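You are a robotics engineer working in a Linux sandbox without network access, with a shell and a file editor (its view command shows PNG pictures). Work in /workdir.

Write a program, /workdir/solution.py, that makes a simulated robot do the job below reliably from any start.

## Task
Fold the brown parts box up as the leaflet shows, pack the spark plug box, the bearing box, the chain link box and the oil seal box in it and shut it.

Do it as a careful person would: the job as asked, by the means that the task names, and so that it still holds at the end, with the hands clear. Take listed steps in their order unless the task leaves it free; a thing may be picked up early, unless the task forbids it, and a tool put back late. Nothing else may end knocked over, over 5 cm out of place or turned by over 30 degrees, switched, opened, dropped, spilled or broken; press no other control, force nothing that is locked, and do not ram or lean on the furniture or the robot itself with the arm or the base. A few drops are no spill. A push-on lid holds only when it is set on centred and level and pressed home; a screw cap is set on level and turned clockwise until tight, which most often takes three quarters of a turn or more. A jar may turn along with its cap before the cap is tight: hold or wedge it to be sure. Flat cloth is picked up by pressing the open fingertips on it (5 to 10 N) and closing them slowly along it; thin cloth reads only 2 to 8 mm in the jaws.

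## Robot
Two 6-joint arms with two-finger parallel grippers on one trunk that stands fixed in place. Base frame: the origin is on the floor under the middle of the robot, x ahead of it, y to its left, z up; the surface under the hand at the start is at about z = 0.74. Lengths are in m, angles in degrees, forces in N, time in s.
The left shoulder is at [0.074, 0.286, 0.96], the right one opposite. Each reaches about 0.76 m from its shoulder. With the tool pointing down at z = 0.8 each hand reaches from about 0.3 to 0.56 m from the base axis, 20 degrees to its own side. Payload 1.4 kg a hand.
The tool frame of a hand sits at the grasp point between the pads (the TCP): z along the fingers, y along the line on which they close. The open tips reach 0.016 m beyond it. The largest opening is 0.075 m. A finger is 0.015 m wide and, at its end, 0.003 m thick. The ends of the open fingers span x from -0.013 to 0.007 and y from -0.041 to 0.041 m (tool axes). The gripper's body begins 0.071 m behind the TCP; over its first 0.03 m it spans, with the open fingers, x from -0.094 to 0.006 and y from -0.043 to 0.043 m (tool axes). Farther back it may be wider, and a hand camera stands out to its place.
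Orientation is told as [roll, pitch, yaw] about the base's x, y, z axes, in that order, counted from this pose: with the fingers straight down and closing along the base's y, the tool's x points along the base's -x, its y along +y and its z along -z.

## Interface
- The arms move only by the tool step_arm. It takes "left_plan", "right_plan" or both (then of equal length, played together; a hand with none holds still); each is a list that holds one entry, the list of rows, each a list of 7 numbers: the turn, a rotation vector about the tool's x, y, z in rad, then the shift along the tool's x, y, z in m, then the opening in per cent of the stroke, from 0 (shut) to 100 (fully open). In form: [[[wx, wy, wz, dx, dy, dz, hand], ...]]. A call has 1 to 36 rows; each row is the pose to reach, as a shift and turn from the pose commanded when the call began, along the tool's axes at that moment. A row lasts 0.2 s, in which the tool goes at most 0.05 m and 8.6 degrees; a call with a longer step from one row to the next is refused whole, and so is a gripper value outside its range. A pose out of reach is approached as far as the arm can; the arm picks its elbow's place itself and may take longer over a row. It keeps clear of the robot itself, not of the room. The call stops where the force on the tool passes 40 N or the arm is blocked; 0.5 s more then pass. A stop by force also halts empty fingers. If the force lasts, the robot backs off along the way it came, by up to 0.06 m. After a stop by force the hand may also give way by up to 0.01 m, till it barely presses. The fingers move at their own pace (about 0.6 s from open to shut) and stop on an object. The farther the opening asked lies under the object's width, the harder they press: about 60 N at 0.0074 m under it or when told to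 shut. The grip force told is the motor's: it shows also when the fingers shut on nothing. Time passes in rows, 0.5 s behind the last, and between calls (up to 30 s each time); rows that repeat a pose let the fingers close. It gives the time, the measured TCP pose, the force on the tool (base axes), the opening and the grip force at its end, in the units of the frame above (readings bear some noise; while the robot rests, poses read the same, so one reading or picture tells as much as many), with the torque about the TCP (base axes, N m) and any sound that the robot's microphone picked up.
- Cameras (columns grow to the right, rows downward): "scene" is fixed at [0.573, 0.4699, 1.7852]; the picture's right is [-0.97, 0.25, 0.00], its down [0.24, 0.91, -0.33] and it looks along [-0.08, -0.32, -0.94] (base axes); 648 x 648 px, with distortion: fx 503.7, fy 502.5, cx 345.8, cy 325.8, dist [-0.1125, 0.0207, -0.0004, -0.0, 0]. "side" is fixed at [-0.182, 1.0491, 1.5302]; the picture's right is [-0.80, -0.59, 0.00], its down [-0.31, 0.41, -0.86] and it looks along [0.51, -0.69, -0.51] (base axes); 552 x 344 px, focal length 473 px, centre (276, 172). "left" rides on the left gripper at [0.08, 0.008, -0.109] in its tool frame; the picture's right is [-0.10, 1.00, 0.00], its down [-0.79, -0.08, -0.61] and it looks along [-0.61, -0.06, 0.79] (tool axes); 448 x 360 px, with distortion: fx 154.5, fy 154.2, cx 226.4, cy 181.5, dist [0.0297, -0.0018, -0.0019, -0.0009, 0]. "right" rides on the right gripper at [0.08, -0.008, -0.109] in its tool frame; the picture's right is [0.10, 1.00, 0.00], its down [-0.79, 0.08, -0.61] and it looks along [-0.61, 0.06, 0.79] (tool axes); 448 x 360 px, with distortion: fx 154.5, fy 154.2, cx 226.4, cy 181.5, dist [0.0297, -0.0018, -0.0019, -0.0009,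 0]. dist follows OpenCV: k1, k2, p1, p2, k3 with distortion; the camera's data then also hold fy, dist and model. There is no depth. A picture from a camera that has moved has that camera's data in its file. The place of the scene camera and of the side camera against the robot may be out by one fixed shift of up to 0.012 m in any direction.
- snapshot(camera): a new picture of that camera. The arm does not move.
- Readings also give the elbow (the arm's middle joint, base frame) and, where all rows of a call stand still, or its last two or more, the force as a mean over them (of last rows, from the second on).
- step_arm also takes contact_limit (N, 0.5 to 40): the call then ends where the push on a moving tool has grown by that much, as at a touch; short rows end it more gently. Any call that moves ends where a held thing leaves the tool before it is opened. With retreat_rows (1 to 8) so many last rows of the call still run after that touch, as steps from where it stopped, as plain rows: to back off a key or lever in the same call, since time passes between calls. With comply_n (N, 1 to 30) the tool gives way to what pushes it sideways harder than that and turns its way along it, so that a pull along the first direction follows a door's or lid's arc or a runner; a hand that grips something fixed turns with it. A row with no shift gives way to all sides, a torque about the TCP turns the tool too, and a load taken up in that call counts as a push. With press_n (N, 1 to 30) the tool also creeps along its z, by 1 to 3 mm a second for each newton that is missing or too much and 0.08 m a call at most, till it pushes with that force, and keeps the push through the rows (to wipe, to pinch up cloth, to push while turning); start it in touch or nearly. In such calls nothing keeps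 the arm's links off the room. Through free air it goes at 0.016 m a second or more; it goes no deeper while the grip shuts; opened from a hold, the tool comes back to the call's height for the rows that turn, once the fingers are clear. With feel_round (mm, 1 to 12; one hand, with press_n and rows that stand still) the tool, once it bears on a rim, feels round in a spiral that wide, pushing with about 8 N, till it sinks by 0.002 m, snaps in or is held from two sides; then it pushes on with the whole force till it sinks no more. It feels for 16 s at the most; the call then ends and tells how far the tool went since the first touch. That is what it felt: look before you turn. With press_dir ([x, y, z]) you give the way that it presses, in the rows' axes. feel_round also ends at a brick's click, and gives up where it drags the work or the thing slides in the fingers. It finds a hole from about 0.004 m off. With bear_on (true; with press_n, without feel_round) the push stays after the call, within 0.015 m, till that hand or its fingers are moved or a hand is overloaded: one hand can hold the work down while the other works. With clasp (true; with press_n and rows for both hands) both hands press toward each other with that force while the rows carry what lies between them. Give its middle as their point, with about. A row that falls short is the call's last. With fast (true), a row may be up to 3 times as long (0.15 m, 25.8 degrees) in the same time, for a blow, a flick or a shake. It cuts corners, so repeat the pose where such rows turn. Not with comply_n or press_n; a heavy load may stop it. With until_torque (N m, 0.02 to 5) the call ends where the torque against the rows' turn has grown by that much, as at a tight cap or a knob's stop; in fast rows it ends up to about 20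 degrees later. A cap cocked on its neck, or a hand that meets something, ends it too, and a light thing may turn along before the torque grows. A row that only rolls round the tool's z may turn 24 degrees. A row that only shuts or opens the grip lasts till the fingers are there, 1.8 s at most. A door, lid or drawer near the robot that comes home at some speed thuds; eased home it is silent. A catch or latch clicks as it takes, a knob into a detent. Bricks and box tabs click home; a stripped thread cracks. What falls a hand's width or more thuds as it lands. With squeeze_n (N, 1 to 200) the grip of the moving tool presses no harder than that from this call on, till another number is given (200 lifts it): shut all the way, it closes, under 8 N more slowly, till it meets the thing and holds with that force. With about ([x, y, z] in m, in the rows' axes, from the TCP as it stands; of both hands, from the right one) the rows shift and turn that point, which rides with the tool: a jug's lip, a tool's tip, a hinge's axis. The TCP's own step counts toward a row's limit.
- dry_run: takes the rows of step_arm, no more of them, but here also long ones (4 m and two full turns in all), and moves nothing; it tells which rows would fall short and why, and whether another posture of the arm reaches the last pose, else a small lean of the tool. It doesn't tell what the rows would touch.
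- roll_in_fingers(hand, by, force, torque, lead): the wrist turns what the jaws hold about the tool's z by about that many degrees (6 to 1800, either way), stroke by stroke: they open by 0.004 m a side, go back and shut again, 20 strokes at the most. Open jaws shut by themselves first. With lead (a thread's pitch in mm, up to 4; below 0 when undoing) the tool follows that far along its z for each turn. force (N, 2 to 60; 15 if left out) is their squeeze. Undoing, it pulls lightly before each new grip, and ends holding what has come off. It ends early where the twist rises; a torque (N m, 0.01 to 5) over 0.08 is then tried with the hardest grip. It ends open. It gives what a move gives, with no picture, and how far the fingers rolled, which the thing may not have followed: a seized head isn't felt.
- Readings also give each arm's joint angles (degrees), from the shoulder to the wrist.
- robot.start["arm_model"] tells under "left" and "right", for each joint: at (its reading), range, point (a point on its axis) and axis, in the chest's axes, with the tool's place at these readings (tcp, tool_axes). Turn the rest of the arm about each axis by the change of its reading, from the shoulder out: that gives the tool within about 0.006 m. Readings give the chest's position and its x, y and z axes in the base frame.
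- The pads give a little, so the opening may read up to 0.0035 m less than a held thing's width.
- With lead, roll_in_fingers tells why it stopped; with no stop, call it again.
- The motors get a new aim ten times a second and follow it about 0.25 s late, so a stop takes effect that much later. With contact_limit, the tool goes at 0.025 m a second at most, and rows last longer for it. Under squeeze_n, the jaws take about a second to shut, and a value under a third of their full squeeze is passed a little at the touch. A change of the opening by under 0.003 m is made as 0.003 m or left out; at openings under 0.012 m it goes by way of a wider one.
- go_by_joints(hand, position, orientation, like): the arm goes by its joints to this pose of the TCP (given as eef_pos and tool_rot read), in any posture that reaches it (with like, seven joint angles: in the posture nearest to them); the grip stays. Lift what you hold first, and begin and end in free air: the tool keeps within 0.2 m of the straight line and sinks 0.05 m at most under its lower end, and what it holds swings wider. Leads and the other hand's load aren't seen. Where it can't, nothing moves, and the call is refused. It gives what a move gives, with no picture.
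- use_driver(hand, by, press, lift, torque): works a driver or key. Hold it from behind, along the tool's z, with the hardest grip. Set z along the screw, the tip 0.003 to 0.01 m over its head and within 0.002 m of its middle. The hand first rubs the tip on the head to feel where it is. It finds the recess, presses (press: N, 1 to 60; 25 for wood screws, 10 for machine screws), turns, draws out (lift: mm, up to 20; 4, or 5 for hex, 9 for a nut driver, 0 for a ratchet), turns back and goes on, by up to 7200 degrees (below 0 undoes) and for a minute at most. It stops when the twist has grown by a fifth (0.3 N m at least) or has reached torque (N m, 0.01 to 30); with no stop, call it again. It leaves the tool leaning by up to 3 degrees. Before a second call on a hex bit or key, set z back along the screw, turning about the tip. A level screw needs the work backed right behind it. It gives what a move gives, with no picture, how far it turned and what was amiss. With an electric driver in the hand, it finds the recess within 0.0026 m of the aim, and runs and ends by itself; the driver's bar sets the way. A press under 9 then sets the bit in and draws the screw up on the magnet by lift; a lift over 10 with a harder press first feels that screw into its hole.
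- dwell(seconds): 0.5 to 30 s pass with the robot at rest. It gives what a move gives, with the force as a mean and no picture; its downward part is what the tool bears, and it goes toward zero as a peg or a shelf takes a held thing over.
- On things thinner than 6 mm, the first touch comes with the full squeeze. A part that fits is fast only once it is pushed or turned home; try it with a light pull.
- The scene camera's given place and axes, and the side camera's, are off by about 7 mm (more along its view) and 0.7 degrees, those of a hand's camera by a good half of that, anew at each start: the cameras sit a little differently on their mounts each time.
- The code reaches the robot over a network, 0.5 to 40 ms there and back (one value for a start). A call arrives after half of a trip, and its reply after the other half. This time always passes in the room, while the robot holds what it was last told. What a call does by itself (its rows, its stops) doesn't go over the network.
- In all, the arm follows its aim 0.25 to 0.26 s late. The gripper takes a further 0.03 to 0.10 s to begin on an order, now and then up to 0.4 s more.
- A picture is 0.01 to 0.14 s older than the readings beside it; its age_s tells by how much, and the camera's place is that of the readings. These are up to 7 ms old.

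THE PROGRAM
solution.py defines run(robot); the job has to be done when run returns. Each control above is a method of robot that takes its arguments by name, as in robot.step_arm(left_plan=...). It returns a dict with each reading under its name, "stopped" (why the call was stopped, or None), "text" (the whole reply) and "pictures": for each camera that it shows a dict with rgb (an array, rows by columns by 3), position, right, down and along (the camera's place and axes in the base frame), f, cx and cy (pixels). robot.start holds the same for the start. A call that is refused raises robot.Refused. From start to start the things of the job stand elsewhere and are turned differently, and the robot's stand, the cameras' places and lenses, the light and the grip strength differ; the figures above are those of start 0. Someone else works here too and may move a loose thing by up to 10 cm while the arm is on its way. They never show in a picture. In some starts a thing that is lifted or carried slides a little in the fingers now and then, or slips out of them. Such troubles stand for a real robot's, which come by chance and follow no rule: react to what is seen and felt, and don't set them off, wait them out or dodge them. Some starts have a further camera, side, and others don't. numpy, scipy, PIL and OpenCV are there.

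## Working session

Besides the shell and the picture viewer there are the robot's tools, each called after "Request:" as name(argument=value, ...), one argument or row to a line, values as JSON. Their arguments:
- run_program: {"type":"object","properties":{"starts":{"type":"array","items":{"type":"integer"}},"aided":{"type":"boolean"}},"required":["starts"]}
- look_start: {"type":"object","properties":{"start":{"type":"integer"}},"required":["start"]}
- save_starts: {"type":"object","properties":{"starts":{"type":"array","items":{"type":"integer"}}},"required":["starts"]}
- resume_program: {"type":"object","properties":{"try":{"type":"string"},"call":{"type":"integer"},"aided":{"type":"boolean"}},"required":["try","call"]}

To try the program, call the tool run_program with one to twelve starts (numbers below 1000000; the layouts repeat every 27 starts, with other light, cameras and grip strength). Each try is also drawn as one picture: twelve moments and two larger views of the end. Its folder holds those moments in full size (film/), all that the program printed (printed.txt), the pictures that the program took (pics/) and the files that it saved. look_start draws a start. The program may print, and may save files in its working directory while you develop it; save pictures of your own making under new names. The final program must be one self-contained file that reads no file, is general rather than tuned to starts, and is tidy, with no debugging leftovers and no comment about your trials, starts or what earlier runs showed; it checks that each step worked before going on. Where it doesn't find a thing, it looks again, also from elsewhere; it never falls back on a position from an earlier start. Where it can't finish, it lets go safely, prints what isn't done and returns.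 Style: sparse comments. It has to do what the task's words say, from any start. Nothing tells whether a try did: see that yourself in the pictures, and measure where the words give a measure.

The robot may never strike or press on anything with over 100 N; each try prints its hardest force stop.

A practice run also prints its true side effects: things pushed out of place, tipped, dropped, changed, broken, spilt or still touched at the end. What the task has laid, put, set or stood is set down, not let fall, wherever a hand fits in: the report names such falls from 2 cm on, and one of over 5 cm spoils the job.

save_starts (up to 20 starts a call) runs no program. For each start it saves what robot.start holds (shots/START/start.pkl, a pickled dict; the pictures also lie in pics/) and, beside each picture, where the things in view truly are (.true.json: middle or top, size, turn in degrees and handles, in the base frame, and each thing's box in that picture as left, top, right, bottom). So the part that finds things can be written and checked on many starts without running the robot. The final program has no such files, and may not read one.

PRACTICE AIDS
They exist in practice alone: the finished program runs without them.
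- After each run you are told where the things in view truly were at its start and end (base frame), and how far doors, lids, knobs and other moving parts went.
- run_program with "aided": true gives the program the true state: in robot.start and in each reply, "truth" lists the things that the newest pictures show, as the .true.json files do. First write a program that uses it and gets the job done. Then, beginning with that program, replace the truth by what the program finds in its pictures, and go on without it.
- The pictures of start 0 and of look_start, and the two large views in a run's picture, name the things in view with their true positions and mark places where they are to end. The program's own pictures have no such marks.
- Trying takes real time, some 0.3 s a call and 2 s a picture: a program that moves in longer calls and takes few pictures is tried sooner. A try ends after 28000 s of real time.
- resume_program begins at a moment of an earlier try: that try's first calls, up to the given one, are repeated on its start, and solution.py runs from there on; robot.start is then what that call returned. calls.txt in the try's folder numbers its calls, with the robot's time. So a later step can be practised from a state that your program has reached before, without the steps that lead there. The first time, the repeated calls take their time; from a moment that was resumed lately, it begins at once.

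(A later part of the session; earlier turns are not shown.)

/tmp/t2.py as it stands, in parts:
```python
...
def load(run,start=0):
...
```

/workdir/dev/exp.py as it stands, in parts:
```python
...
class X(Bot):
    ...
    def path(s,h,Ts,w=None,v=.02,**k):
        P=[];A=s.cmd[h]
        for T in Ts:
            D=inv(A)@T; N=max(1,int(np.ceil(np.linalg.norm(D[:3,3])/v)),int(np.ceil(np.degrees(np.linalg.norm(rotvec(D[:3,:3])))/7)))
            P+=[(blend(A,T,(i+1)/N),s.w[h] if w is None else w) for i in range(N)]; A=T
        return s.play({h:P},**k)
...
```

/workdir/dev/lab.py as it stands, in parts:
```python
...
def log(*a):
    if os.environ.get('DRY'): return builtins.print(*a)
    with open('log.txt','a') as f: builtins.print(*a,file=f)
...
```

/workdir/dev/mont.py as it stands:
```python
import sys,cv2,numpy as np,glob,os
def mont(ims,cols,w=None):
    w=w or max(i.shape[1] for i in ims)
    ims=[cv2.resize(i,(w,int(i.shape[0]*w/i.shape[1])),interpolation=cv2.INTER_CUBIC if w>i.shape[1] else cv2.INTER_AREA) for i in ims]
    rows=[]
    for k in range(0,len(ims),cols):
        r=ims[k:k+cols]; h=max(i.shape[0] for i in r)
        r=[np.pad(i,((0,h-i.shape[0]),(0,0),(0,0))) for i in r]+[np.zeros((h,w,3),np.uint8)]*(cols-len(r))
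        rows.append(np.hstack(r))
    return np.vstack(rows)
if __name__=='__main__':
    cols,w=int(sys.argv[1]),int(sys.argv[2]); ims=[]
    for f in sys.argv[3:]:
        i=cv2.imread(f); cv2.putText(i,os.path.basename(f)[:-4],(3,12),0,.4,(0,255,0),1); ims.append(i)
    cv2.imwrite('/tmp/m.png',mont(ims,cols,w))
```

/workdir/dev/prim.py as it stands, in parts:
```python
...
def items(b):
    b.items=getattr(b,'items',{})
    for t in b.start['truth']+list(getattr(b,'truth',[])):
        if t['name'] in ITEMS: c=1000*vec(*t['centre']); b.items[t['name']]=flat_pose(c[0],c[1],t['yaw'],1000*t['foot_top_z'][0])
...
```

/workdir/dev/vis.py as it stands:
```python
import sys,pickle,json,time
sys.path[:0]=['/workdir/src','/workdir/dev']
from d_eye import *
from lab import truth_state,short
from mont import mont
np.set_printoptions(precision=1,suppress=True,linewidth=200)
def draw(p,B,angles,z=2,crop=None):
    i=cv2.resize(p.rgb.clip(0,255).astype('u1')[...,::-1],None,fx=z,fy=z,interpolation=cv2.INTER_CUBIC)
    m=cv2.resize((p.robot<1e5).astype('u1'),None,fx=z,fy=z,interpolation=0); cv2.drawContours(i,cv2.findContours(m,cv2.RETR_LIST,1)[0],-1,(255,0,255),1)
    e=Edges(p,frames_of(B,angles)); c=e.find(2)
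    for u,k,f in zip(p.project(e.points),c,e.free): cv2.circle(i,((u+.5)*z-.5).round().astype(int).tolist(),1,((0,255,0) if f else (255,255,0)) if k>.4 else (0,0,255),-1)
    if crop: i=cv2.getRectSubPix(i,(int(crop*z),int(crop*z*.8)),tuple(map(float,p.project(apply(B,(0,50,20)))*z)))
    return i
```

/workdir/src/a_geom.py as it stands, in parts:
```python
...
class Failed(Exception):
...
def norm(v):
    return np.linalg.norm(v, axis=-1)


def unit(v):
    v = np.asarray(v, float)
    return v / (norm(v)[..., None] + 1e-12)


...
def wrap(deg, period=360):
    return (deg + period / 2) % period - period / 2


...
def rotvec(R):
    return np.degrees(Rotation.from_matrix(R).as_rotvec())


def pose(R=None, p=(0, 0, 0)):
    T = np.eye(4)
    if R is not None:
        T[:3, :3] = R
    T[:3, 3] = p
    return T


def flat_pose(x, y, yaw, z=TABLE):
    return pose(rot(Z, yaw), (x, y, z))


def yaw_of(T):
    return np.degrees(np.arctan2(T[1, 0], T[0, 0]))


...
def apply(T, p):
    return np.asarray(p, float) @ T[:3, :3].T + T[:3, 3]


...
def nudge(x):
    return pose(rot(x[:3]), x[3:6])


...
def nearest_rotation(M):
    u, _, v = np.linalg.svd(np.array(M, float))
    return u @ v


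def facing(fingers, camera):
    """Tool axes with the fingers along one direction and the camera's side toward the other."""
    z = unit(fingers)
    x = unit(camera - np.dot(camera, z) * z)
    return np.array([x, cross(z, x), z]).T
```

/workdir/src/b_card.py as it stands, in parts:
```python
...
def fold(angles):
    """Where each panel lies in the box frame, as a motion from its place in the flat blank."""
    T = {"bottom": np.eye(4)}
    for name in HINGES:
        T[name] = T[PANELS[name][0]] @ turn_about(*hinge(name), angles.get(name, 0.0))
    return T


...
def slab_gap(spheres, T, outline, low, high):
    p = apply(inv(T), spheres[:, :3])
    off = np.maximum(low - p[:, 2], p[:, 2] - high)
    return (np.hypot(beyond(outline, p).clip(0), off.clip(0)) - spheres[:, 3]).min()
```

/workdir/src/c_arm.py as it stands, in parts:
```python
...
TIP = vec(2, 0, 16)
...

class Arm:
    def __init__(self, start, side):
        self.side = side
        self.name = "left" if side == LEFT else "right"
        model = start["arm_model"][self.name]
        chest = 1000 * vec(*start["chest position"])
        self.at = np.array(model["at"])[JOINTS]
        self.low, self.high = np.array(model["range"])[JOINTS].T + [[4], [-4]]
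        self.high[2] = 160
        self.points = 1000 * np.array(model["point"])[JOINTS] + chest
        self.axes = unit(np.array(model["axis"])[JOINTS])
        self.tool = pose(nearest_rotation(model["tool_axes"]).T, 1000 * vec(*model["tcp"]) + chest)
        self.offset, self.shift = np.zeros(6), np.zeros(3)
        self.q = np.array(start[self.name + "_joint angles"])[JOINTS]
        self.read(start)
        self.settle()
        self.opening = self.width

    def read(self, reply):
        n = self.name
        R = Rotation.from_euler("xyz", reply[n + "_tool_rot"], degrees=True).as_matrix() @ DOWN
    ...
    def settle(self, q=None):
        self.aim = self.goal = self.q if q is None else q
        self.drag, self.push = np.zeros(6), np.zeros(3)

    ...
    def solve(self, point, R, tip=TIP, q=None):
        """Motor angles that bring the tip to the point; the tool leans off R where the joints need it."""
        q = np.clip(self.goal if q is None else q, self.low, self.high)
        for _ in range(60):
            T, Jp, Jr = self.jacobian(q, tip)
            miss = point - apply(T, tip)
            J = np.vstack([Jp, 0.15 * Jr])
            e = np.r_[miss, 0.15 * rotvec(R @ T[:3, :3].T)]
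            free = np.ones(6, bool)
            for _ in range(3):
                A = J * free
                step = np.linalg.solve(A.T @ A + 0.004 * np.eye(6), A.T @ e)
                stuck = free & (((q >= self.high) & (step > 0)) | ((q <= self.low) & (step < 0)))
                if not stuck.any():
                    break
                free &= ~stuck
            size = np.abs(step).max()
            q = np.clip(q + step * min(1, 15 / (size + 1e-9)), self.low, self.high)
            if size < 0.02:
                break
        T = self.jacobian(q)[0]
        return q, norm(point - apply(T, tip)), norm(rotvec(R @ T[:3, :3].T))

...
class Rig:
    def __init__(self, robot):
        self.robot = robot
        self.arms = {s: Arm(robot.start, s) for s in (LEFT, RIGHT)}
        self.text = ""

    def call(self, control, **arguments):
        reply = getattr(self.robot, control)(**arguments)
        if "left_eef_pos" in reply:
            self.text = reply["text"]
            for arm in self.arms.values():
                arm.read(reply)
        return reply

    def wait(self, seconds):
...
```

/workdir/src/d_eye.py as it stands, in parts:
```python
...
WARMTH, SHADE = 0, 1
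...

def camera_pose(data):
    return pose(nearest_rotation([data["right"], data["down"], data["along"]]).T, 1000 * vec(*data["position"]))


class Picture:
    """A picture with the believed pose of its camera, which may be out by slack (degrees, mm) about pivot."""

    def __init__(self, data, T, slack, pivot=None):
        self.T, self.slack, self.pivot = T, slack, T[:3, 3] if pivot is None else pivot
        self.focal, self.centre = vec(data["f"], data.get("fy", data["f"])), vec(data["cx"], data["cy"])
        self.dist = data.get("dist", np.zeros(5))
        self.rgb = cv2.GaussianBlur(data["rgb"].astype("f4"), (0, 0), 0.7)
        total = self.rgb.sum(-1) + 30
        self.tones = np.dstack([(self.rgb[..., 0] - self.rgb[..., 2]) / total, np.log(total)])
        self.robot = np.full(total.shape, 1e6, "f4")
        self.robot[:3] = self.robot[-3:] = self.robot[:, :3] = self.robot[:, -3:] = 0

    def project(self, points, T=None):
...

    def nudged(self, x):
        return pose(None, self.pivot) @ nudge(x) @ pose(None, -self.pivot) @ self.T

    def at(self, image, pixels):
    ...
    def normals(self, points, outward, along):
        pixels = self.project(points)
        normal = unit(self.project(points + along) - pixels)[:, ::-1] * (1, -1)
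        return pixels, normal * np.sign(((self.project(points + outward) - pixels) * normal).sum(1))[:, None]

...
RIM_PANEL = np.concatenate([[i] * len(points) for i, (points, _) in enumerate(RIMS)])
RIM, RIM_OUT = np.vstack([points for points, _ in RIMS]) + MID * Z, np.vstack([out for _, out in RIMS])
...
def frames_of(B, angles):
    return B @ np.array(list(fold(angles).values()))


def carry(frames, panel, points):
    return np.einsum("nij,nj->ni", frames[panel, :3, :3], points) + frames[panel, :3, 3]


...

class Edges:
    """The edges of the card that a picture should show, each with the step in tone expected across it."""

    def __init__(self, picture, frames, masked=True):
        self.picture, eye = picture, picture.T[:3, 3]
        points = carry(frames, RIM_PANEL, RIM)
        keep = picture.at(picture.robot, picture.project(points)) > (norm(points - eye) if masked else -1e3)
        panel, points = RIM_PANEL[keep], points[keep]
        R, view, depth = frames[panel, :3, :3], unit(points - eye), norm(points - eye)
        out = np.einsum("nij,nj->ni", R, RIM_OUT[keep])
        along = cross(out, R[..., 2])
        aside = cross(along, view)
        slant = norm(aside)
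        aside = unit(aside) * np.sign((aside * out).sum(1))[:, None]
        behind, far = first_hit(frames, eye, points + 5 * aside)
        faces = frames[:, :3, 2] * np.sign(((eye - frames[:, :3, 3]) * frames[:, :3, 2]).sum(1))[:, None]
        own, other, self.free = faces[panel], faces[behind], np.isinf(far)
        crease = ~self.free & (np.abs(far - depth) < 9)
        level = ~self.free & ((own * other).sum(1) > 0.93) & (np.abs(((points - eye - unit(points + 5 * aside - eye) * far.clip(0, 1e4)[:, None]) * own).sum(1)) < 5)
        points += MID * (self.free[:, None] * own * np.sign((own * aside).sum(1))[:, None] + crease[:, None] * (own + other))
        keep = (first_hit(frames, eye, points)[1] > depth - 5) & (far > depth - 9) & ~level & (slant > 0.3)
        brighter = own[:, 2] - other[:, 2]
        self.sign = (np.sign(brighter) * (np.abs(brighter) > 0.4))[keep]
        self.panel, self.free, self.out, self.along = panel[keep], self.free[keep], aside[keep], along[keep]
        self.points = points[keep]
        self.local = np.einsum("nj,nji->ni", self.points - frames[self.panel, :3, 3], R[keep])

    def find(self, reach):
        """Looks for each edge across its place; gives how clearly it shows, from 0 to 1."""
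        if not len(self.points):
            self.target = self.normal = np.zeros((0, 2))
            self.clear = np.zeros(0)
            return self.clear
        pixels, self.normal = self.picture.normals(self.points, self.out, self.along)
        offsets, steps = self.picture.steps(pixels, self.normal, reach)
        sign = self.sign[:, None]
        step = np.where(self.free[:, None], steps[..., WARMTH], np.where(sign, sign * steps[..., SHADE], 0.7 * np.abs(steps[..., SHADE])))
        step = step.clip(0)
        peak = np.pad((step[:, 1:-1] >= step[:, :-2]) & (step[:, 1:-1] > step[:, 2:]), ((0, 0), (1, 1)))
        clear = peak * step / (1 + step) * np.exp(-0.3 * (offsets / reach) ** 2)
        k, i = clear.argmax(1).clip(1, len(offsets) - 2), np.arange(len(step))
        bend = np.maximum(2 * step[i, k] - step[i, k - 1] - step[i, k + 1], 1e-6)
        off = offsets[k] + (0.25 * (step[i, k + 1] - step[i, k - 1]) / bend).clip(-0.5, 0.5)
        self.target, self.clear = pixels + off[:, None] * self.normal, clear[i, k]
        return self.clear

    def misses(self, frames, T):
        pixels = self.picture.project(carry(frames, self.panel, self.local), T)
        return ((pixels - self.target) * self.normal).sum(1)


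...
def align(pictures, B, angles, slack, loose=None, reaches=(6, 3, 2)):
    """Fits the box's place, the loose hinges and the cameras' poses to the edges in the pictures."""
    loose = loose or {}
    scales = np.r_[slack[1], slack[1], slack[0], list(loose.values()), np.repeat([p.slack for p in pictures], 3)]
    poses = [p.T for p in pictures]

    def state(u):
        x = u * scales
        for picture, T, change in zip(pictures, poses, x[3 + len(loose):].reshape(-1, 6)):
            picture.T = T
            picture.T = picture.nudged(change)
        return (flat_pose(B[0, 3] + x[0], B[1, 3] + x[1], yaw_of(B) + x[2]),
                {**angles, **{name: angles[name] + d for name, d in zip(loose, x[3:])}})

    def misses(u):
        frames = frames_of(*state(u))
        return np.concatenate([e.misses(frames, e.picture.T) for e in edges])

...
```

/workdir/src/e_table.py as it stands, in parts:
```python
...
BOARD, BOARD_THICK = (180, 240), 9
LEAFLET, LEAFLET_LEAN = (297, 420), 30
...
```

```bash
cd /workdir; cat > src/f_bench.py <<'E'
from e_table import *  # build: drop


def hand(side, out=0, back=0, turn=0):
    """Fingers down, the hand leaning out to its own side and back toward the robot, its camera turned outward."""
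    return facing((-side * np.tan(np.radians(out)), np.tan(np.radians(back)), -1), rot(Z, side * turn) @ -Y)


def outside(*distances):
    d = np.stack(np.broadcast_arrays(*distances), -1)
    return norm(d.clip(0)) + d.max(-1).clip(None, 0)


def block_gap(T, size, points):
    x, y, z = np.moveaxis(apply(inv(T), points), -1, 0)
    return outside(np.abs(x) - size[0] / 2, np.abs(y) - size[1] / 2, np.where(z > size[2], z - size[2], -99))


class Bench(Rig):
    """What is known of the table: the box's pose B and its hinges' angles, and the things round it."""

    def clearance(self, points):
        x, y, z = np.moveaxis(apply(inv(self.leaflet), points), -1, 0)
        gaps = [outside(z * sin(LEAFLET_LEAN) - x * cos(LEAFLET_LEAN), np.abs(y) - LEAFLET[1] / 2, z - LEAFLET[0]),
                norm(points - self.rag[:3]) - self.rag[3], block_gap(self.board, (*BOARD, BOARD_THICK), points)]
        return np.min(gaps + [block_gap(T, size, points) for T, size in self.items.values()], 0)

    def room(self, spheres):
        card = [slab_gap(spheres, self.B @ T, PANELS[name][3], 0, THICK) for name, T in fold(self.angles).items()]
        return min(super().room(spheres), (self.clearance(spheres[:, :3]) - spheres[:, 3]).min(), *card)

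    def card_points(self, angles):
        return carry(frames_of(np.eye(4), angles), RIM_PANEL, RIM)[::4]

    def crowding(self, places, spheres):
        """For each place (x, y, yaw), how badly these spheres of the box frame would lack room."""
        x, y, yaw = np.array(places, float).T[..., None]
        a, b, z, r = spheres.T
        points = np.dstack(np.broadcast_arrays(x + a * cos(yaw) - b * sin(yaw), y + a * sin(yaw) + b * cos(yaw), z + TABLE))
        body = np.maximum(points[..., 0] - 175, points[..., 2] - 890)
        return (r - np.minimum(self.clearance(points), body)).max(1).clip(0)

    def strain(self, place, probes, starts):
        """How far the hands would have to lean off their postures with the box at this place."""
        B, total = flat_pose(*place), 0
        for i, (side, point, R, weight) in enumerate(probes):
            starts[i], miss, lean = self.arms[side].solve(apply(B, point), B[:3, :3] @ R, TIP, starts.get(i))
            total += miss ** 2 + weight * (lean / 3) ** 2
        return total

    def best_place(self, probes, angles, margin):
        """The cost and the place of the box at which the hands take these postures best, with room for all."""
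        card = self.card_points(angles)
        tool = np.vstack([FINGER, HAND, (-43, 0, -205, 50)])
        spheres = np.vstack([np.c_[card, np.full(len(card), margin)]]
                            + [np.c_[(tool[:, :3] - TIP) @ R.T + point, tool[:, 3] + 6] for _, point, R, _ in probes])
        starts, found = {}, []

        def cost(places):
            places = np.array(places)
            costs = (self.crowding(places, spheres) / 2) ** 2 + ((self.edge + 62 - places[:, 0]).clip(0) / 2) ** 2
            costs += (wrap(places[:, 2] + 90) / 10) ** 2 + (places[:, 1] / 100) ** 2
            best = places[costs.argmin()]
            return costs.min() + (self.strain(best, probes, starts) if costs.min() < min(found, default=[1e6])[0] else 0), tuple(best)

        for x in range(280, 520, 15):
            for yaw in (-90, -80, -100, -70, -110, -60, -120):
                found.append(cost([(x, y, yaw) for y in range(-20, 300, 8)]))
        total, place = min(found)
        here = cost([(*self.B[:2, 3], yaw_of(self.B))])
        return here if here[0] < total + 6 else (total, place)

    def track_to(self, place):
        """Places through which the box slides to the given one, clear of what lies round it."""
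        start = vec(*self.B[:2, 3], place[2] - wrap(place[2] - yaw_of(self.B)))
        line, card = np.linspace(start, place, 10), self.card_points(self.angles)

        def bent(u):
            return np.vstack([start, line[1:-1] + u.reshape(-1, 3), place])

        def costs(u):
            track = bent(u)
            lack = self.crowding(track, np.c_[card, np.full(len(card), 10)])
            return np.r_[(np.diff(track - line, axis=0) * (1, 1, 4)).ravel(), 5 * lack, 5 * (self.edge + 62 - track[:, 0]).clip(0)]

        return bent(least_squares(costs, np.zeros(24), diff_step=None, max_nfev=30).x)
E
cat > /tmp/t6.py <<'E'
import sys; sys.path.insert(0,'/workdir/dev')
from vis import *
from f_bench import *
L=pickle.load(open('/workdir/dev/layouts.pkl','rb'))
S=(LEFT,RIGHT); R_=RIGHT
FRONT=[p for s in S for p in ((s,(s*160,0,3),hand(s,8,0),3),(s,(s*158,0,10),hand(s,28,6),1),(s,(s*10,0,3),hand(s,22,10),.3),(s,(s*110,-120,20),hand(s,32,15,-10),.5))]+[(R_,(55,-195,20),hand(R_,16,16,90),1),(R_,(55,-40,20),hand(R_,16,3,90),3),(R_,(96,0,15),hand(R_,0,-3),1)]
BACK=[p for s in S for p in ((s,(s*110,125,20),hand(s,32,0),.5),(s,(s*55,80,33),hand(s,8,0),.5),(s,(s*35,-30,3),hand(s,18,10),.3))]+[(R_,(96,0,15),hand(R_,0,40),1),(R_,(96,35,65),hand(R_,0,-10),1),(R_,(-55,22,10),hand(R_,20,0,90),3),(R_,(-35,-32,10),hand(R_,20,0,90),3),(R_,(150,205,20),hand(R_,48,12),.3)]
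WINGS=[p for s in S for p in ((s,(s*160,205,20),hand(s,42,20),.5),(s,(s*124,205,4),hand(s,42,20),.5),(s,(0,175,3),hand(s,28,22),.5))]
FLAP=lambda s:[(s,(s*58,294,4),hand(s,55,22),.5),(s,(s*110,294,20),hand(s,55,22),.5),(-s,(0,165,3),hand(-s,28,22),.5)]
CLOSE=lambda s:[(s,(s*118,200,15),hand(s,55,15),.5),(s,(s*25,38,78),hand(s,38,0),1),(-s,(-s*97,-45,52),hand(-s,55,10),1),(-s,(0,-100,80),hand(-s,35,20,90),1)]
UP={('side',s):90 for s in S}; UP.update({(k,s):90 for s in S for k in('front ear','back ear')},front=90,top=90,inner=90)
for s in map(int,sys.argv[1:]):
    class Rb: start=pickle.load(open(f'/workdir/shots/{s}/start.pkl','rb'))
    b=Bench(Rb); l=L[s]; b.B=l['B']; b.angles={}; b.board,b.leaflet,b.rag,b.edge=l['board'],l['leaflet'],l['rag'],l['edge']
    b.items={n:r for n,r in l['items'].items() if r}; t=time.time(); o=[]
    for t_ in l['truth']:
        if t_['name']=='order board': b.board=flat_pose(*1000*vec(*t_['centre'][:2]),t_['yaw'])
    def ph(P,A,m,tag):
        c,p=b.best_place(P,A,m); o.append(f'{tag} {c:.0f}({p[0]:.0f},{p[1]:.0f},{p[2]:.0f})'); return p
    p=ph(FRONT,{},10,'front'); T=b.track_to(p); card=b.card_points({}); o.append('lack%.0f'%b.crowding(T,np.c_[card,0*card[:,0]]).max()); b.B=flat_pose(*p)
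    ph(BACK,UP,10,'back'); b.items={}; ph(WINGS,UP,6,'wings'); ph(WINGS+FLAP(1),UP,6,'wR'); ph(WINGS+FLAP(-1),UP,6,'wL'); ph(CLOSE(1),{**UP,('wing',1):90,('wing',-1):90},6,'close')
    print(s,*o,round(time.time()-t),flush=True)
E
(python /tmp/t6.py $(seq 0 13) > /tmp/a.txt &  python /tmp/t6.py $(seq 14 26) > /tmp/b.txt; wait); cat /tmp/a.txt /tmp/b.txt
```

```text
0 front 0(460,28,-90) lack0 back 0(370,-4,-90) wings 0(340,-4,-90) wR 0(325,-4,-90) wL 0(325,-20,-90) close 0(460,28,-90) 9
1 front 0(460,60,-90) lack0 back 0(370,-4,-90) wings 0(295,20,-90) wR 0(295,20,-90) wL 10(280,-20,-70) close 0(370,-4,-90) 9
2 front 6(475,124,-100) lack17 back 3(475,124,-100) wings 0(370,68,-90) wR 1(325,84,-90) wL 1(325,84,-90) close 3(475,124,-100) 10
3 front 1(460,84,-90) lack0 back 2(460,84,-90) wings 0(295,36,-90) wR 0(295,36,-90) wL 0(295,36,-90) close 1(460,84,-90) 7
4 front 1(460,84,-90) lack0 back 1(460,84,-90) wings 0(325,28,-90) wR 0(325,28,-90) wL 1(325,12,-80) close 1(460,84,-90) 8
5 front 45(460,204,-90) lack0 back 35(355,148,-80) wings 2(310,156,-90) wR 3(295,164,-90) wL 3(295,132,-80) close 2(385,156,-90) 11
6 front 3(481,172,-90) lack0 back 0(370,52,-90) wings 0(415,36,-90) wR 0(280,60,-90) wL 0(280,60,-90) close 0(385,44,-90) 8
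7 front 11(458,233,-99) lack0 back 6(458,233,-99) wings 1(370,84,-90) wR 1(325,92,-90) wL 1(325,92,-90) close 6(458,233,-99) 8
8 front 0(460,68,-90) lack7 back 0(460,68,-90) wings 0(325,4,-90) wR 0(325,4,-90) wL 0(325,4,-90) close 0(460,68,-90) 8
9 front 0(475,36,-90) lack11 back 0(475,36,-90) wings 0(415,20,-90) wR 2(370,68,-100) wL 10(370,-4,-80) close 0(475,36,-90) 11
10 front 4(460,108,-90) lack0 back 0(385,52,-90) wings 0(385,44,-90) wR 1(325,76,-90) wL 1(340,36,-80) close 1(460,108,-90) 9
11 front 0(460,-4,-90) lack0 back 0(370,-4,-90) wings 0(340,-4,-90) wR 0(325,-4,-90) wL 0(325,-4,-90) close 0(370,-4,-90) 9
12 front 1(460,84,-90) lack0 back 1(460,84,-90) wings 1(460,84,-90) wR 0(280,4,-90) wL 0(280,4,-90) close 1(460,84,-90) 8
13 front 0(460,36,-90) lack0 back 0(460,36,-90) wings 0(460,36,-90) wR 2(370,60,-100) wL 1(370,-4,-80) close 0(460,36,-90) 11
14 front 0(460,12,-90) lack0 back 0(460,12,-90) wings 0(460,12,-90) wR 0(325,-4,-90) wL 0(325,-4,-90) close 0(460,12,-90) 10
15 front 4(475,116,-100) lack2 back 2(475,116,-100) wings 0(355,44,-90) wR 0(325,60,-90) wL 0(325,60,-90) close 0(370,52,-90) 9
16 front 0(460,20,-90) lack0 back 1(460,20,-90) wings 0(460,20,-90) wR 1(370,20,-100) wL 1(370,-4,-80) close 0(460,20,-90) 9
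17 front 3(460,100,-90) lack0 back 1(460,100,-90) wings 0(400,52,-90) wR 1(325,84,-90) wL 1(325,84,-90) close 1(460,100,-90) 9
18 front 0(460,12,-90) lack3 back 0(460,12,-90) wings 0(460,12,-90) wR 1(370,20,-100) wL 1(370,-4,-80) close 0(460,12,-90) 11
19 front 0(460,-4,-90) lack0 back 0(370,-4,-90) wings 0(310,-4,-90) wR 0(280,-4,-90) wL 0(280,-4,-90) close 0(370,-4,-90) 9
20 front 13(475,156,-100) lack39 back 3(475,156,-100) wings 1(325,100,-90) wR 1(325,100,-90) wL 1(325,100,-90) close 3(475,156,-100) 11
21 front 11(475,148,-100) lack32 back 4(475,148,-100) wings 1(370,108,-90) wR 3(370,108,-100) wL 39(370,100,-80) close 3(475,148,-100) 13
22 front 18(460,164,-100) lack0 back 4(460,164,-100) wings 1(385,100,-90) wR 2(310,132,-90) wL 2(340,84,-80) close 4(460,164,-100) 11
23 front 0(460,68,-90) lack0 back 0(370,4,-90) wings 0(355,-4,-90) wR 2(340,4,-90) wL 24(310,-12,-60) close 0(460,68,-90) 9
24 front 27(460,180,-90) lack0 back 7(370,124,-90) wings 1(340,116,-90) wR 2(310,132,-90) wL 2(325,92,-80) close 1(370,116,-90) 8
25 front 6(475,124,-100) lack0 back 3(475,124,-100) wings 0(370,44,-90) wR 1(310,76,-90) wL 1(310,76,-90) close 3(475,124,-100) 8
26 front 26(460,180,-90) lack0 back 26(355,140,-80) wings 3(460,180,-90) wR 5(325,196,-100) wL 3(325,140,-80) close 3(460,180,-90) 15
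```

```bash
cd /workdir; python - <<'E'
s=open('src/d_eye.py').read()
s=s.replace('''        self.T, self.slack, self.pivot = T, slack, T[:3, 3] if pivot is None else pivot
''','''        self.data, self.slack, self.pivot = data, slack, T[:3, 3] if pivot is None else pivot
        self.T = self.believed = T
''')
s=s.replace("total, np.log(total)])","total, total / cv2.GaussianBlur(total, (0, 0), 6)])")
s=s.replace('''    def nudged(self, x):
        return pose(None, self.pivot) @ nudge(x) @ pose(None, -self.pivot) @ self.T
''','''    def correct(self, change):
        self.T = pose(None, self.pivot) @ nudge(change) @ pose(None, -self.pivot) @ self.believed
''')
s=s.replace('''    poses = [p.T for p in pictures]
''','')
s=s.replace('''        for picture, T, change in zip(pictures, poses, x[3 + len(loose):].reshape(-1, 6)):
            picture.T = T
            picture.T = picture.nudged(change)
''','''        for picture, change in zip(pictures, x[3 + len(loose):].reshape(-1, 6)):
            picture.correct(change)
''')
a=s.index('        step = step.clip(0)'); b=s.index('    def misses(self, frames, T)')
s=s[:a]+'''        off, self.clear = best_peak(offsets, step)
        self.target = pixels + off[:, None] * self.normal
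        return self.clear

'''+s[b:]
s=s.replace('''class Edges:''','''def best_peak(offsets, steps):
    """For each row of steps, where its best peak lies and how clear it is, from 0 to 1."""
    steps = steps.clip(0)
    peak = np.pad((steps[:, 1:-1] >= steps[:, :-2]) & (steps[:, 1:-1] > steps[:, 2:]), ((0, 0), (1, 1)))
    clear = peak * steps / (1 + steps) * np.exp(-0.3 * (offsets / offsets[-1]) ** 2)
    i, k = np.arange(len(steps)), clear.argmax(1).clip(1, len(offsets) - 2)
    bend = np.maximum(2 * steps[i, k] - steps[i, k - 1] - steps[i, k + 1], 1e-6)
    return offsets[k] + (0.25 * (steps[i, k + 1] - steps[i, k - 1]) / bend).clip(-0.5, 0.5), clear[i, k]


class Edges:''')
s=s.replace('''        level = ~self.free & ((own * other).sum(1) > 0.93) & (np.abs(((points - eye - unit(points + 5 * aside - eye) * far.clip(0, 1e4)[:, None]) * own).sum(1)) < 5)
''','''        beside = eye + unit(points + 5 * aside - eye) * far.clip(0, 1e4)[:, None]
        level = ((own * other).sum(1) > 0.93) & (np.abs(((beside - points) * own).sum(1)) < 5)
''')
s=s.replace('''        step = np.where(self.free[:, None], steps[..., WARMTH], np.where(sign, sign * steps[..., SHADE], 0.7 * np.abs(steps[..., SHADE])))
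        off, self.clear = best_peak(offsets, step)
''','''        shade = np.where(sign, sign * steps[..., SHADE], 0.7 * np.abs(steps[..., SHADE]))
        off, self.clear = best_peak(offsets, np.where(self.free[:, None], steps[..., WARMTH], shade))
''')
s=s.replace('''    def misses(self, frames, T):
        pixels = self.picture.project(carry(frames, self.panel, self.local), T)''','''    def misses(self, frames):
        pixels = self.picture.project(carry(frames, self.panel, self.local))''').replace('e.misses(frames, e.picture.T)','e.misses(frames)')
s+='''

def finger_edges(opening):
    """Points on the fingers' outline as the hand's camera sees it, with the outward and the running direction."""
    outer = [(8.4, 1.35, 14), (8.5, 2.65, 8), (8.6, 3.9, 0), (8.7, 4.95, -6), (8.8, 5.85, -12), (8.9, 8.65, -20),
             (9, 12.35, -29), (9.1, 15.95, -38)]
    inner = [(-6.1, 0, 13), (-11.4, 0, 7), (-16.6, 0, 1), (-20.6, 0, -5), (-24.4, 0, -11), (-28.3, 0, -17), (-32.2, 0, -23)]
    rows = [((6, y, 17), Z, Y) for y in (0.9, 1.3)]
    for line, outward in ((outer, Y), (inner * int(opening > 40), -Y)):
        for a, b in zip(np.array(line), line[1:]):
            rows += [(a + t * (b - a), outward, unit(b - a)) for t in (0, 0.33, 0.66)]
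    rows = np.array(rows) + [Y * opening / 2, 0 * Y, 0 * Y]
    return np.vstack([rows, rows * (1, -1, 1)]).transpose(1, 0, 2)


def fit_mount(told, shots):
    """The camera's pose in the tool frame, from the fingers in its pictures; shots holds (data, opening)."""
    pictures = [(Picture(data, told, None), *finger_edges(opening)) for data, opening in shots]
    x = np.zeros(6)
    for reach in (10, 6, 3, 2):
        found = []
        for picture, points, outward, along in pictures:
            picture.T = told @ nudge(x)
            pixels, normal = picture.normals(points, outward, along)
            offsets, steps = picture.steps(pixels, normal, reach)
            off, clear = best_peak(offsets, -steps[..., SHADE])
            found.append((picture, points, pixels + off[:, None] * normal, normal * (clear > 0.55)[:, None]))

        def misses(x):
            return np.concatenate([((picture.project(points, told @ nudge(x)) - target) * normal).sum(1)
                                   for picture, points, target, normal in found] + [x * (3, 3, 3, 0.08, 0.08, 0.08)])

        x = least_squares(misses, x, loss="soft_l1", f_scale=0.4).x
    return told @ nudge(x)
'''
open('src/d_eye.py','w').write(s)
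s=open('src/c_arm.py').read()
s=s.replace('''        self.opening = self.width

    def read''','''        self.opening = self.width
        self.told_mount = self.mount = inv(self.reading) @ camera_pose(start["pictures"][self.name])

    def read''')
s=s.replace('''        reply = getattr(self.robot, control)(**arguments)
''','''        try:
            reply = getattr(self.robot, control)(**arguments)
        except self.robot.Refused as refusal:
            for arm in self.arms.values():
                arm.settle()
            raise Failed(f"{control} was refused: {refusal}")
''')
s=s.replace('''            self.text = reply["text"]
''','''            self.text = reply["text"]
            self.clicks += sum(line.count("click") for line in self.text.splitlines() if line.startswith("heard"))
''').replace('''        self.text = ""
''','''        self.text, self.clicks = "", 0
''')
s=s.replace('''class Arm:''','''def camera_pose(data):
    return pose(nearest_rotation([data["right"], data["down"], data["along"]]).T, 1000 * vec(*data["position"]))


class Arm:''')
s=s.replace('''        q = np.clip(self.goal if q is None else q, self.low, self.high)''','''        q = np.clip(self.goal if q is None else q, self.low, self.high)''')
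open('src/c_arm.py','w').write(s)
s=open('src/d_eye.py').read()
a=s.index('def camera_pose'); b=s.index('class Picture'); open('src/d_eye.py','w').write(s[:a]+s[b:])
E
cat > /tmp/t7.py <<'E'
import sys; sys.path.insert(0,'/workdir/dev')
from vis import *
O=pickle.load(open('/workdir/dev/cal0.pkl','rb')); np.set_printoptions(precision=2)
for s in (0,19,23):
    L=pickle.load(open(f'/workdir/runs/014_start{s}/log.pkl','rb'))
    for k in(-1,1):
        a=Arm(L['start'],k); h=a.name; sh=[(e['pic'],1000*e['r'][h+'_width']) for e in L['log'] if e['kind']=='pic' and e['cam']==h]
        M=O[s,h]['M'].copy(); M[:3,3]*=1000; f=lambda m: (apply(a.told_mount@inv(m),TIP)-TIP,rotvec((a.told_mount@inv(m))[:3,:3]))
        print(s,h,'old',*f(M),'new',*f(fit_mount(a.told_mount,sh)),'| open',f(fit_mount(a.told_mount,[x for x in sh if x[1]>60]))[0],'shut',f(fit_mount(a.told_mount,[x for x in sh if x[1]<6]))[0],'start',f(fit_mount(a.told_mount,[(L['start']['pictures'][h],a.width)]))[0])
E
python /tmp/t7.py
```

```text
0 left old [ 2.93  0.1  -8.81] [ 0.27 -0.13  0.32] new [ 3.03  0.08 -9.18] [ 0.29 -0.05  0.28] | open [ 3.01 -0.02 -9.47] shut [ 0.  0. -0.] start [ 3.04 -0.02 -9.71]
0 right old [ 4.16  0.99 -5.89] [ 0.11 -0.18 -0.07] new [ 4.22  0.97 -6.21] [ 0.13 -0.11 -0.07] | open [ 4.22  1.08 -6.53] shut [-0. -0.  0.] start [ 4.23  1.07 -6.54]
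19 left old [ 0.98 -1.    0.22] [0.15 0.04 0.38] new [ 1.02 -1.03 -0.18] [0.14 0.04 0.31] | open [ 0.98 -1.08 -0.5 ] shut [-0.  0.  0.] start [ 0.91 -1.09 -0.79]
19 right old [-9.22 -0.41  9.28] [ 0.04 -0.09 -0.19] new [-9.13 -0.43  8.77] [-0.   -0.04 -0.23] | open [-9.16 -0.36  8.47] shut [-0. -0. -0.] start [-9.29 -0.24  8.73]
23 left old [-0.1  -4.57  5.55] [ 0.71 -0.21  0.49] new [-0.05 -4.53  5.14] [ 0.67 -0.22  0.48] | open [-0.04 -4.61  4.88] shut [-0. -0.  0.] start [ 0.1  -4.59  4.41]
23 right old [ 1.85 -3.09 -6.75] [ 0.09 -0.46 -0.17] new [ 1.95 -3.1  -7.26] [ 0.07 -0.41 -0.19] | open [ 1.92 -3.02 -7.53] shut [ 0. -0.  0.] start [ 1.95 -2.92 -7.3 ]
```

```bash
cd /workdir; ls src dev; wc -l src/*.py dev/*.py; cat src/a_geom.py src/b_card.py
```

```text
dev:
__pycache__
base.py
bot0.py
cal0.pkl
cal0.py
cal1.py
cal2.py
cal3.py
exp.py
fing.py
flatfit.py
handview.py
l2
lab.py
lay.py
layouts.pkl
ll
mont.py
offs.pkl
prim.py
tmpl.py
view.py
vis.py

src:
__pycache__
a_geom.py
b_card.py
c_arm.py
d_eye.py
e_table.py
f_bench.py
   110 src/a_geom.py
    68 src/b_card.py
   294 src/c_arm.py
   264 src/d_eye.py
    96 src/e_table.py
    86 src/f_bench.py
    76 dev/base.py
    50 dev/bot0.py
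    18 dev/cal0.py
    23 dev/cal1.py
    14 dev/cal2.py
    24 dev/cal3.py
    69 dev/exp.py
    59 dev/fing.py
    37 dev/flatfit.py
    19 dev/handview.py
   112 dev/lab.py
    14 dev/lay.py
    15 dev/mont.py
   323 dev/prim.py
    41 dev/tmpl.py
    19 dev/view.py
    13 dev/vis.py
  1844 total
"""Folds the parts box, packs the four small boxes into it and shuts it.

Lengths are in mm, angles in degrees, forces in N. The box frame has its origin on the table
under the middle of the bottom panel, x toward the right side, y toward the lid and z up.
"""
import heapq
import itertools
import re

import cv2
import numpy as np
from scipy.ndimage import map_coordinates
from scipy.optimize import least_squares
from scipy.spatial.transform import Rotation

LEFT, RIGHT = -1, 1
TABLE = 740.0
DOWN = np.diag([-1.0, 1.0, -1.0])
X, Y, Z = np.eye(3)


class Failed(Exception):
    pass


def vec(*a):
    return np.array(a, float)


def norm(v):
    return np.linalg.norm(v, axis=-1)


def unit(v):
    v = np.asarray(v, float)
    return v / (norm(v)[..., None] + 1e-12)


def cross(a, b):
    return a[..., [1, 2, 0]] * b[..., [2, 0, 1]] - a[..., [2, 0, 1]] * b[..., [1, 2, 0]]


def sin(deg):
    return np.sin(np.radians(deg))


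def cos(deg):
    return np.cos(np.radians(deg))


def wrap(deg, period=360):
    return (deg + period / 2) % period - period / 2


def rot(axis, deg=1.0):
    return cv2.Rodrigues(np.asarray(axis, float) * np.radians(deg))[0]


def rotvec(R):
    return np.degrees(Rotation.from_matrix(R).as_rotvec())


def pose(R=None, p=(0, 0, 0)):
    T = np.eye(4)
    if R is not None:
        T[:3, :3] = R
    T[:3, 3] = p
    return T


def flat_pose(x, y, yaw, z=TABLE):
    return pose(rot(Z, yaw), (x, y, z))


def yaw_of(T):
    return np.degrees(np.arctan2(T[1, 0], T[0, 0]))


def inv(T):
    return pose(T[:3, :3].T, -T[:3, :3].T @ T[:3, 3])


def apply(T, p):
    return np.asarray(p, float) @ T[:3, :3].T + T[:3, 3]


def turn_about(axis, point, deg):
    R = rot(axis, deg)
    return pose(R, point - R @ point)


def nudge(x):
    return pose(rot(x[:3]), x[3:6])


def blend(A, B, t):
    R = A[:3, :3] @ rot(rotvec(A[:3, :3].T @ B[:3, :3]), t)
    return pose(R, A[:3, 3] + t * (B[:3, 3] - A[:3, 3]))


def nearest_rotation(M):
    u, _, v = np.linalg.svd(np.array(M, float))
    return u @ v


def facing(fingers, camera):
    """Tool axes with the fingers along one direction and the camera's side toward the other."""
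    z = unit(fingers)
    x = unit(camera - np.dot(camera, z) * z)
    return np.array([x, cross(z, x), z]).T
from a_geom import *  # build: drop

THICK = 3.0
MID = THICK / 2


def mirrored(half):
    return half + [(-x, y) for x, y in half[::-1]]


def blank():
    """Per panel: parent, a point of its hinge, the way it lies from there, and its flat outline."""
    panels = {
        "bottom": (None, (0, 0), (0, 0), mirrored([(96.5, -71.6), (96.5, 71.6)])),
        "front": ("bottom", (0, -71.6), (0, -1), mirrored([(96, -122.7), (96, -71.6)])),
        "top": ("front", (0, -122.7), (0, -1), mirrored([(92, -129.4), (92, -122.7)])),
        "inner": ("top", (0, -129.4), (0, -1), mirrored([(90, -180), (92, -129.4)])),
        "back": ("bottom", (0, 71.6), (0, 1), mirrored([(96, 71.6), (96, 122.7)])),
        "lid": ("back", (0, 122.7), (0, 1), mirrored([(92.5, 122.7), (92.5, 255.1)])),
        "flap": ("lid", (0, 255.1), (0, 1), mirrored([(87, 255.1), (77, 301)])),
    }
    sided = {
        "side": ("bottom", (96.5, 0), (1, 0), [(96.5, -68.2), (148, -68.2), (148, 68.2), (96.5, 68.2)]),
        "front ear": ("side", (122, -68.2), (0, -1), [(100, -129), (135, -129), (145, -112), (145, -68.2), (100, -68.2)]),
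        "back ear": ("side", (122, 68.2), (0, 1), [(100, 68.2), (146, 68.2), (146, 110), (136, 127.5), (100, 127.5)]),
        "wing": ("lid", (92.5, 190), (1, 0), [(92.5, 127), (106, 134), (121, 152), (135, 177), (135, 234), (92.5, 250)]),
    }
    for s in (LEFT, RIGHT):
        for name, (parent, at, way, outline) in sided.items():
            panels[name, s] = ((parent, s) if parent in sided else parent, (s * at[0], at[1]),
                               (s * way[0], way[1]), [(s * x, y) for x, y in outline[::s]])
    return panels


PANELS = blank()
HINGES = [name for name in PANELS if name != "bottom"]


def hinge(name):
    _, at, way, _ = PANELS[name]
    return cross(vec(*way, 0), Z), vec(*at, MID)


def fold(angles):
    """Where each panel lies in the box frame, as a motion from its place in the flat blank."""
    T = {"bottom": np.eye(4)}
    for name in HINGES:
        T[name] = T[PANELS[name][0]] @ turn_about(*hinge(name), angles.get(name, 0.0))
    return T


def on_card(angles, name, x, y, off=0.0):
    """A point of a panel, given in the flat blank, so far off its outer face."""
    return apply(fold(angles)[name], (x, y, -off))


def beyond(outline, points):
    """How far points lie outside a convex outline that runs anticlockwise."""
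    corners = np.array(outline, float)
    along = unit(np.roll(corners, -1, 0) - corners)
    normals = np.c_[along[:, 1], -along[:, 0]]
    return (points[..., :2] @ normals.T - (normals * corners).sum(1)).max(-1)


def slab_gap(spheres, T, outline, low, high):
    p = apply(inv(T), spheres[:, :3])
    off = np.maximum(low - p[:, 2], p[:, 2] - high)
    return (np.hypot(beyond(outline, p).clip(0), off.clip(0)) - spheres[:, 3]).min()
```

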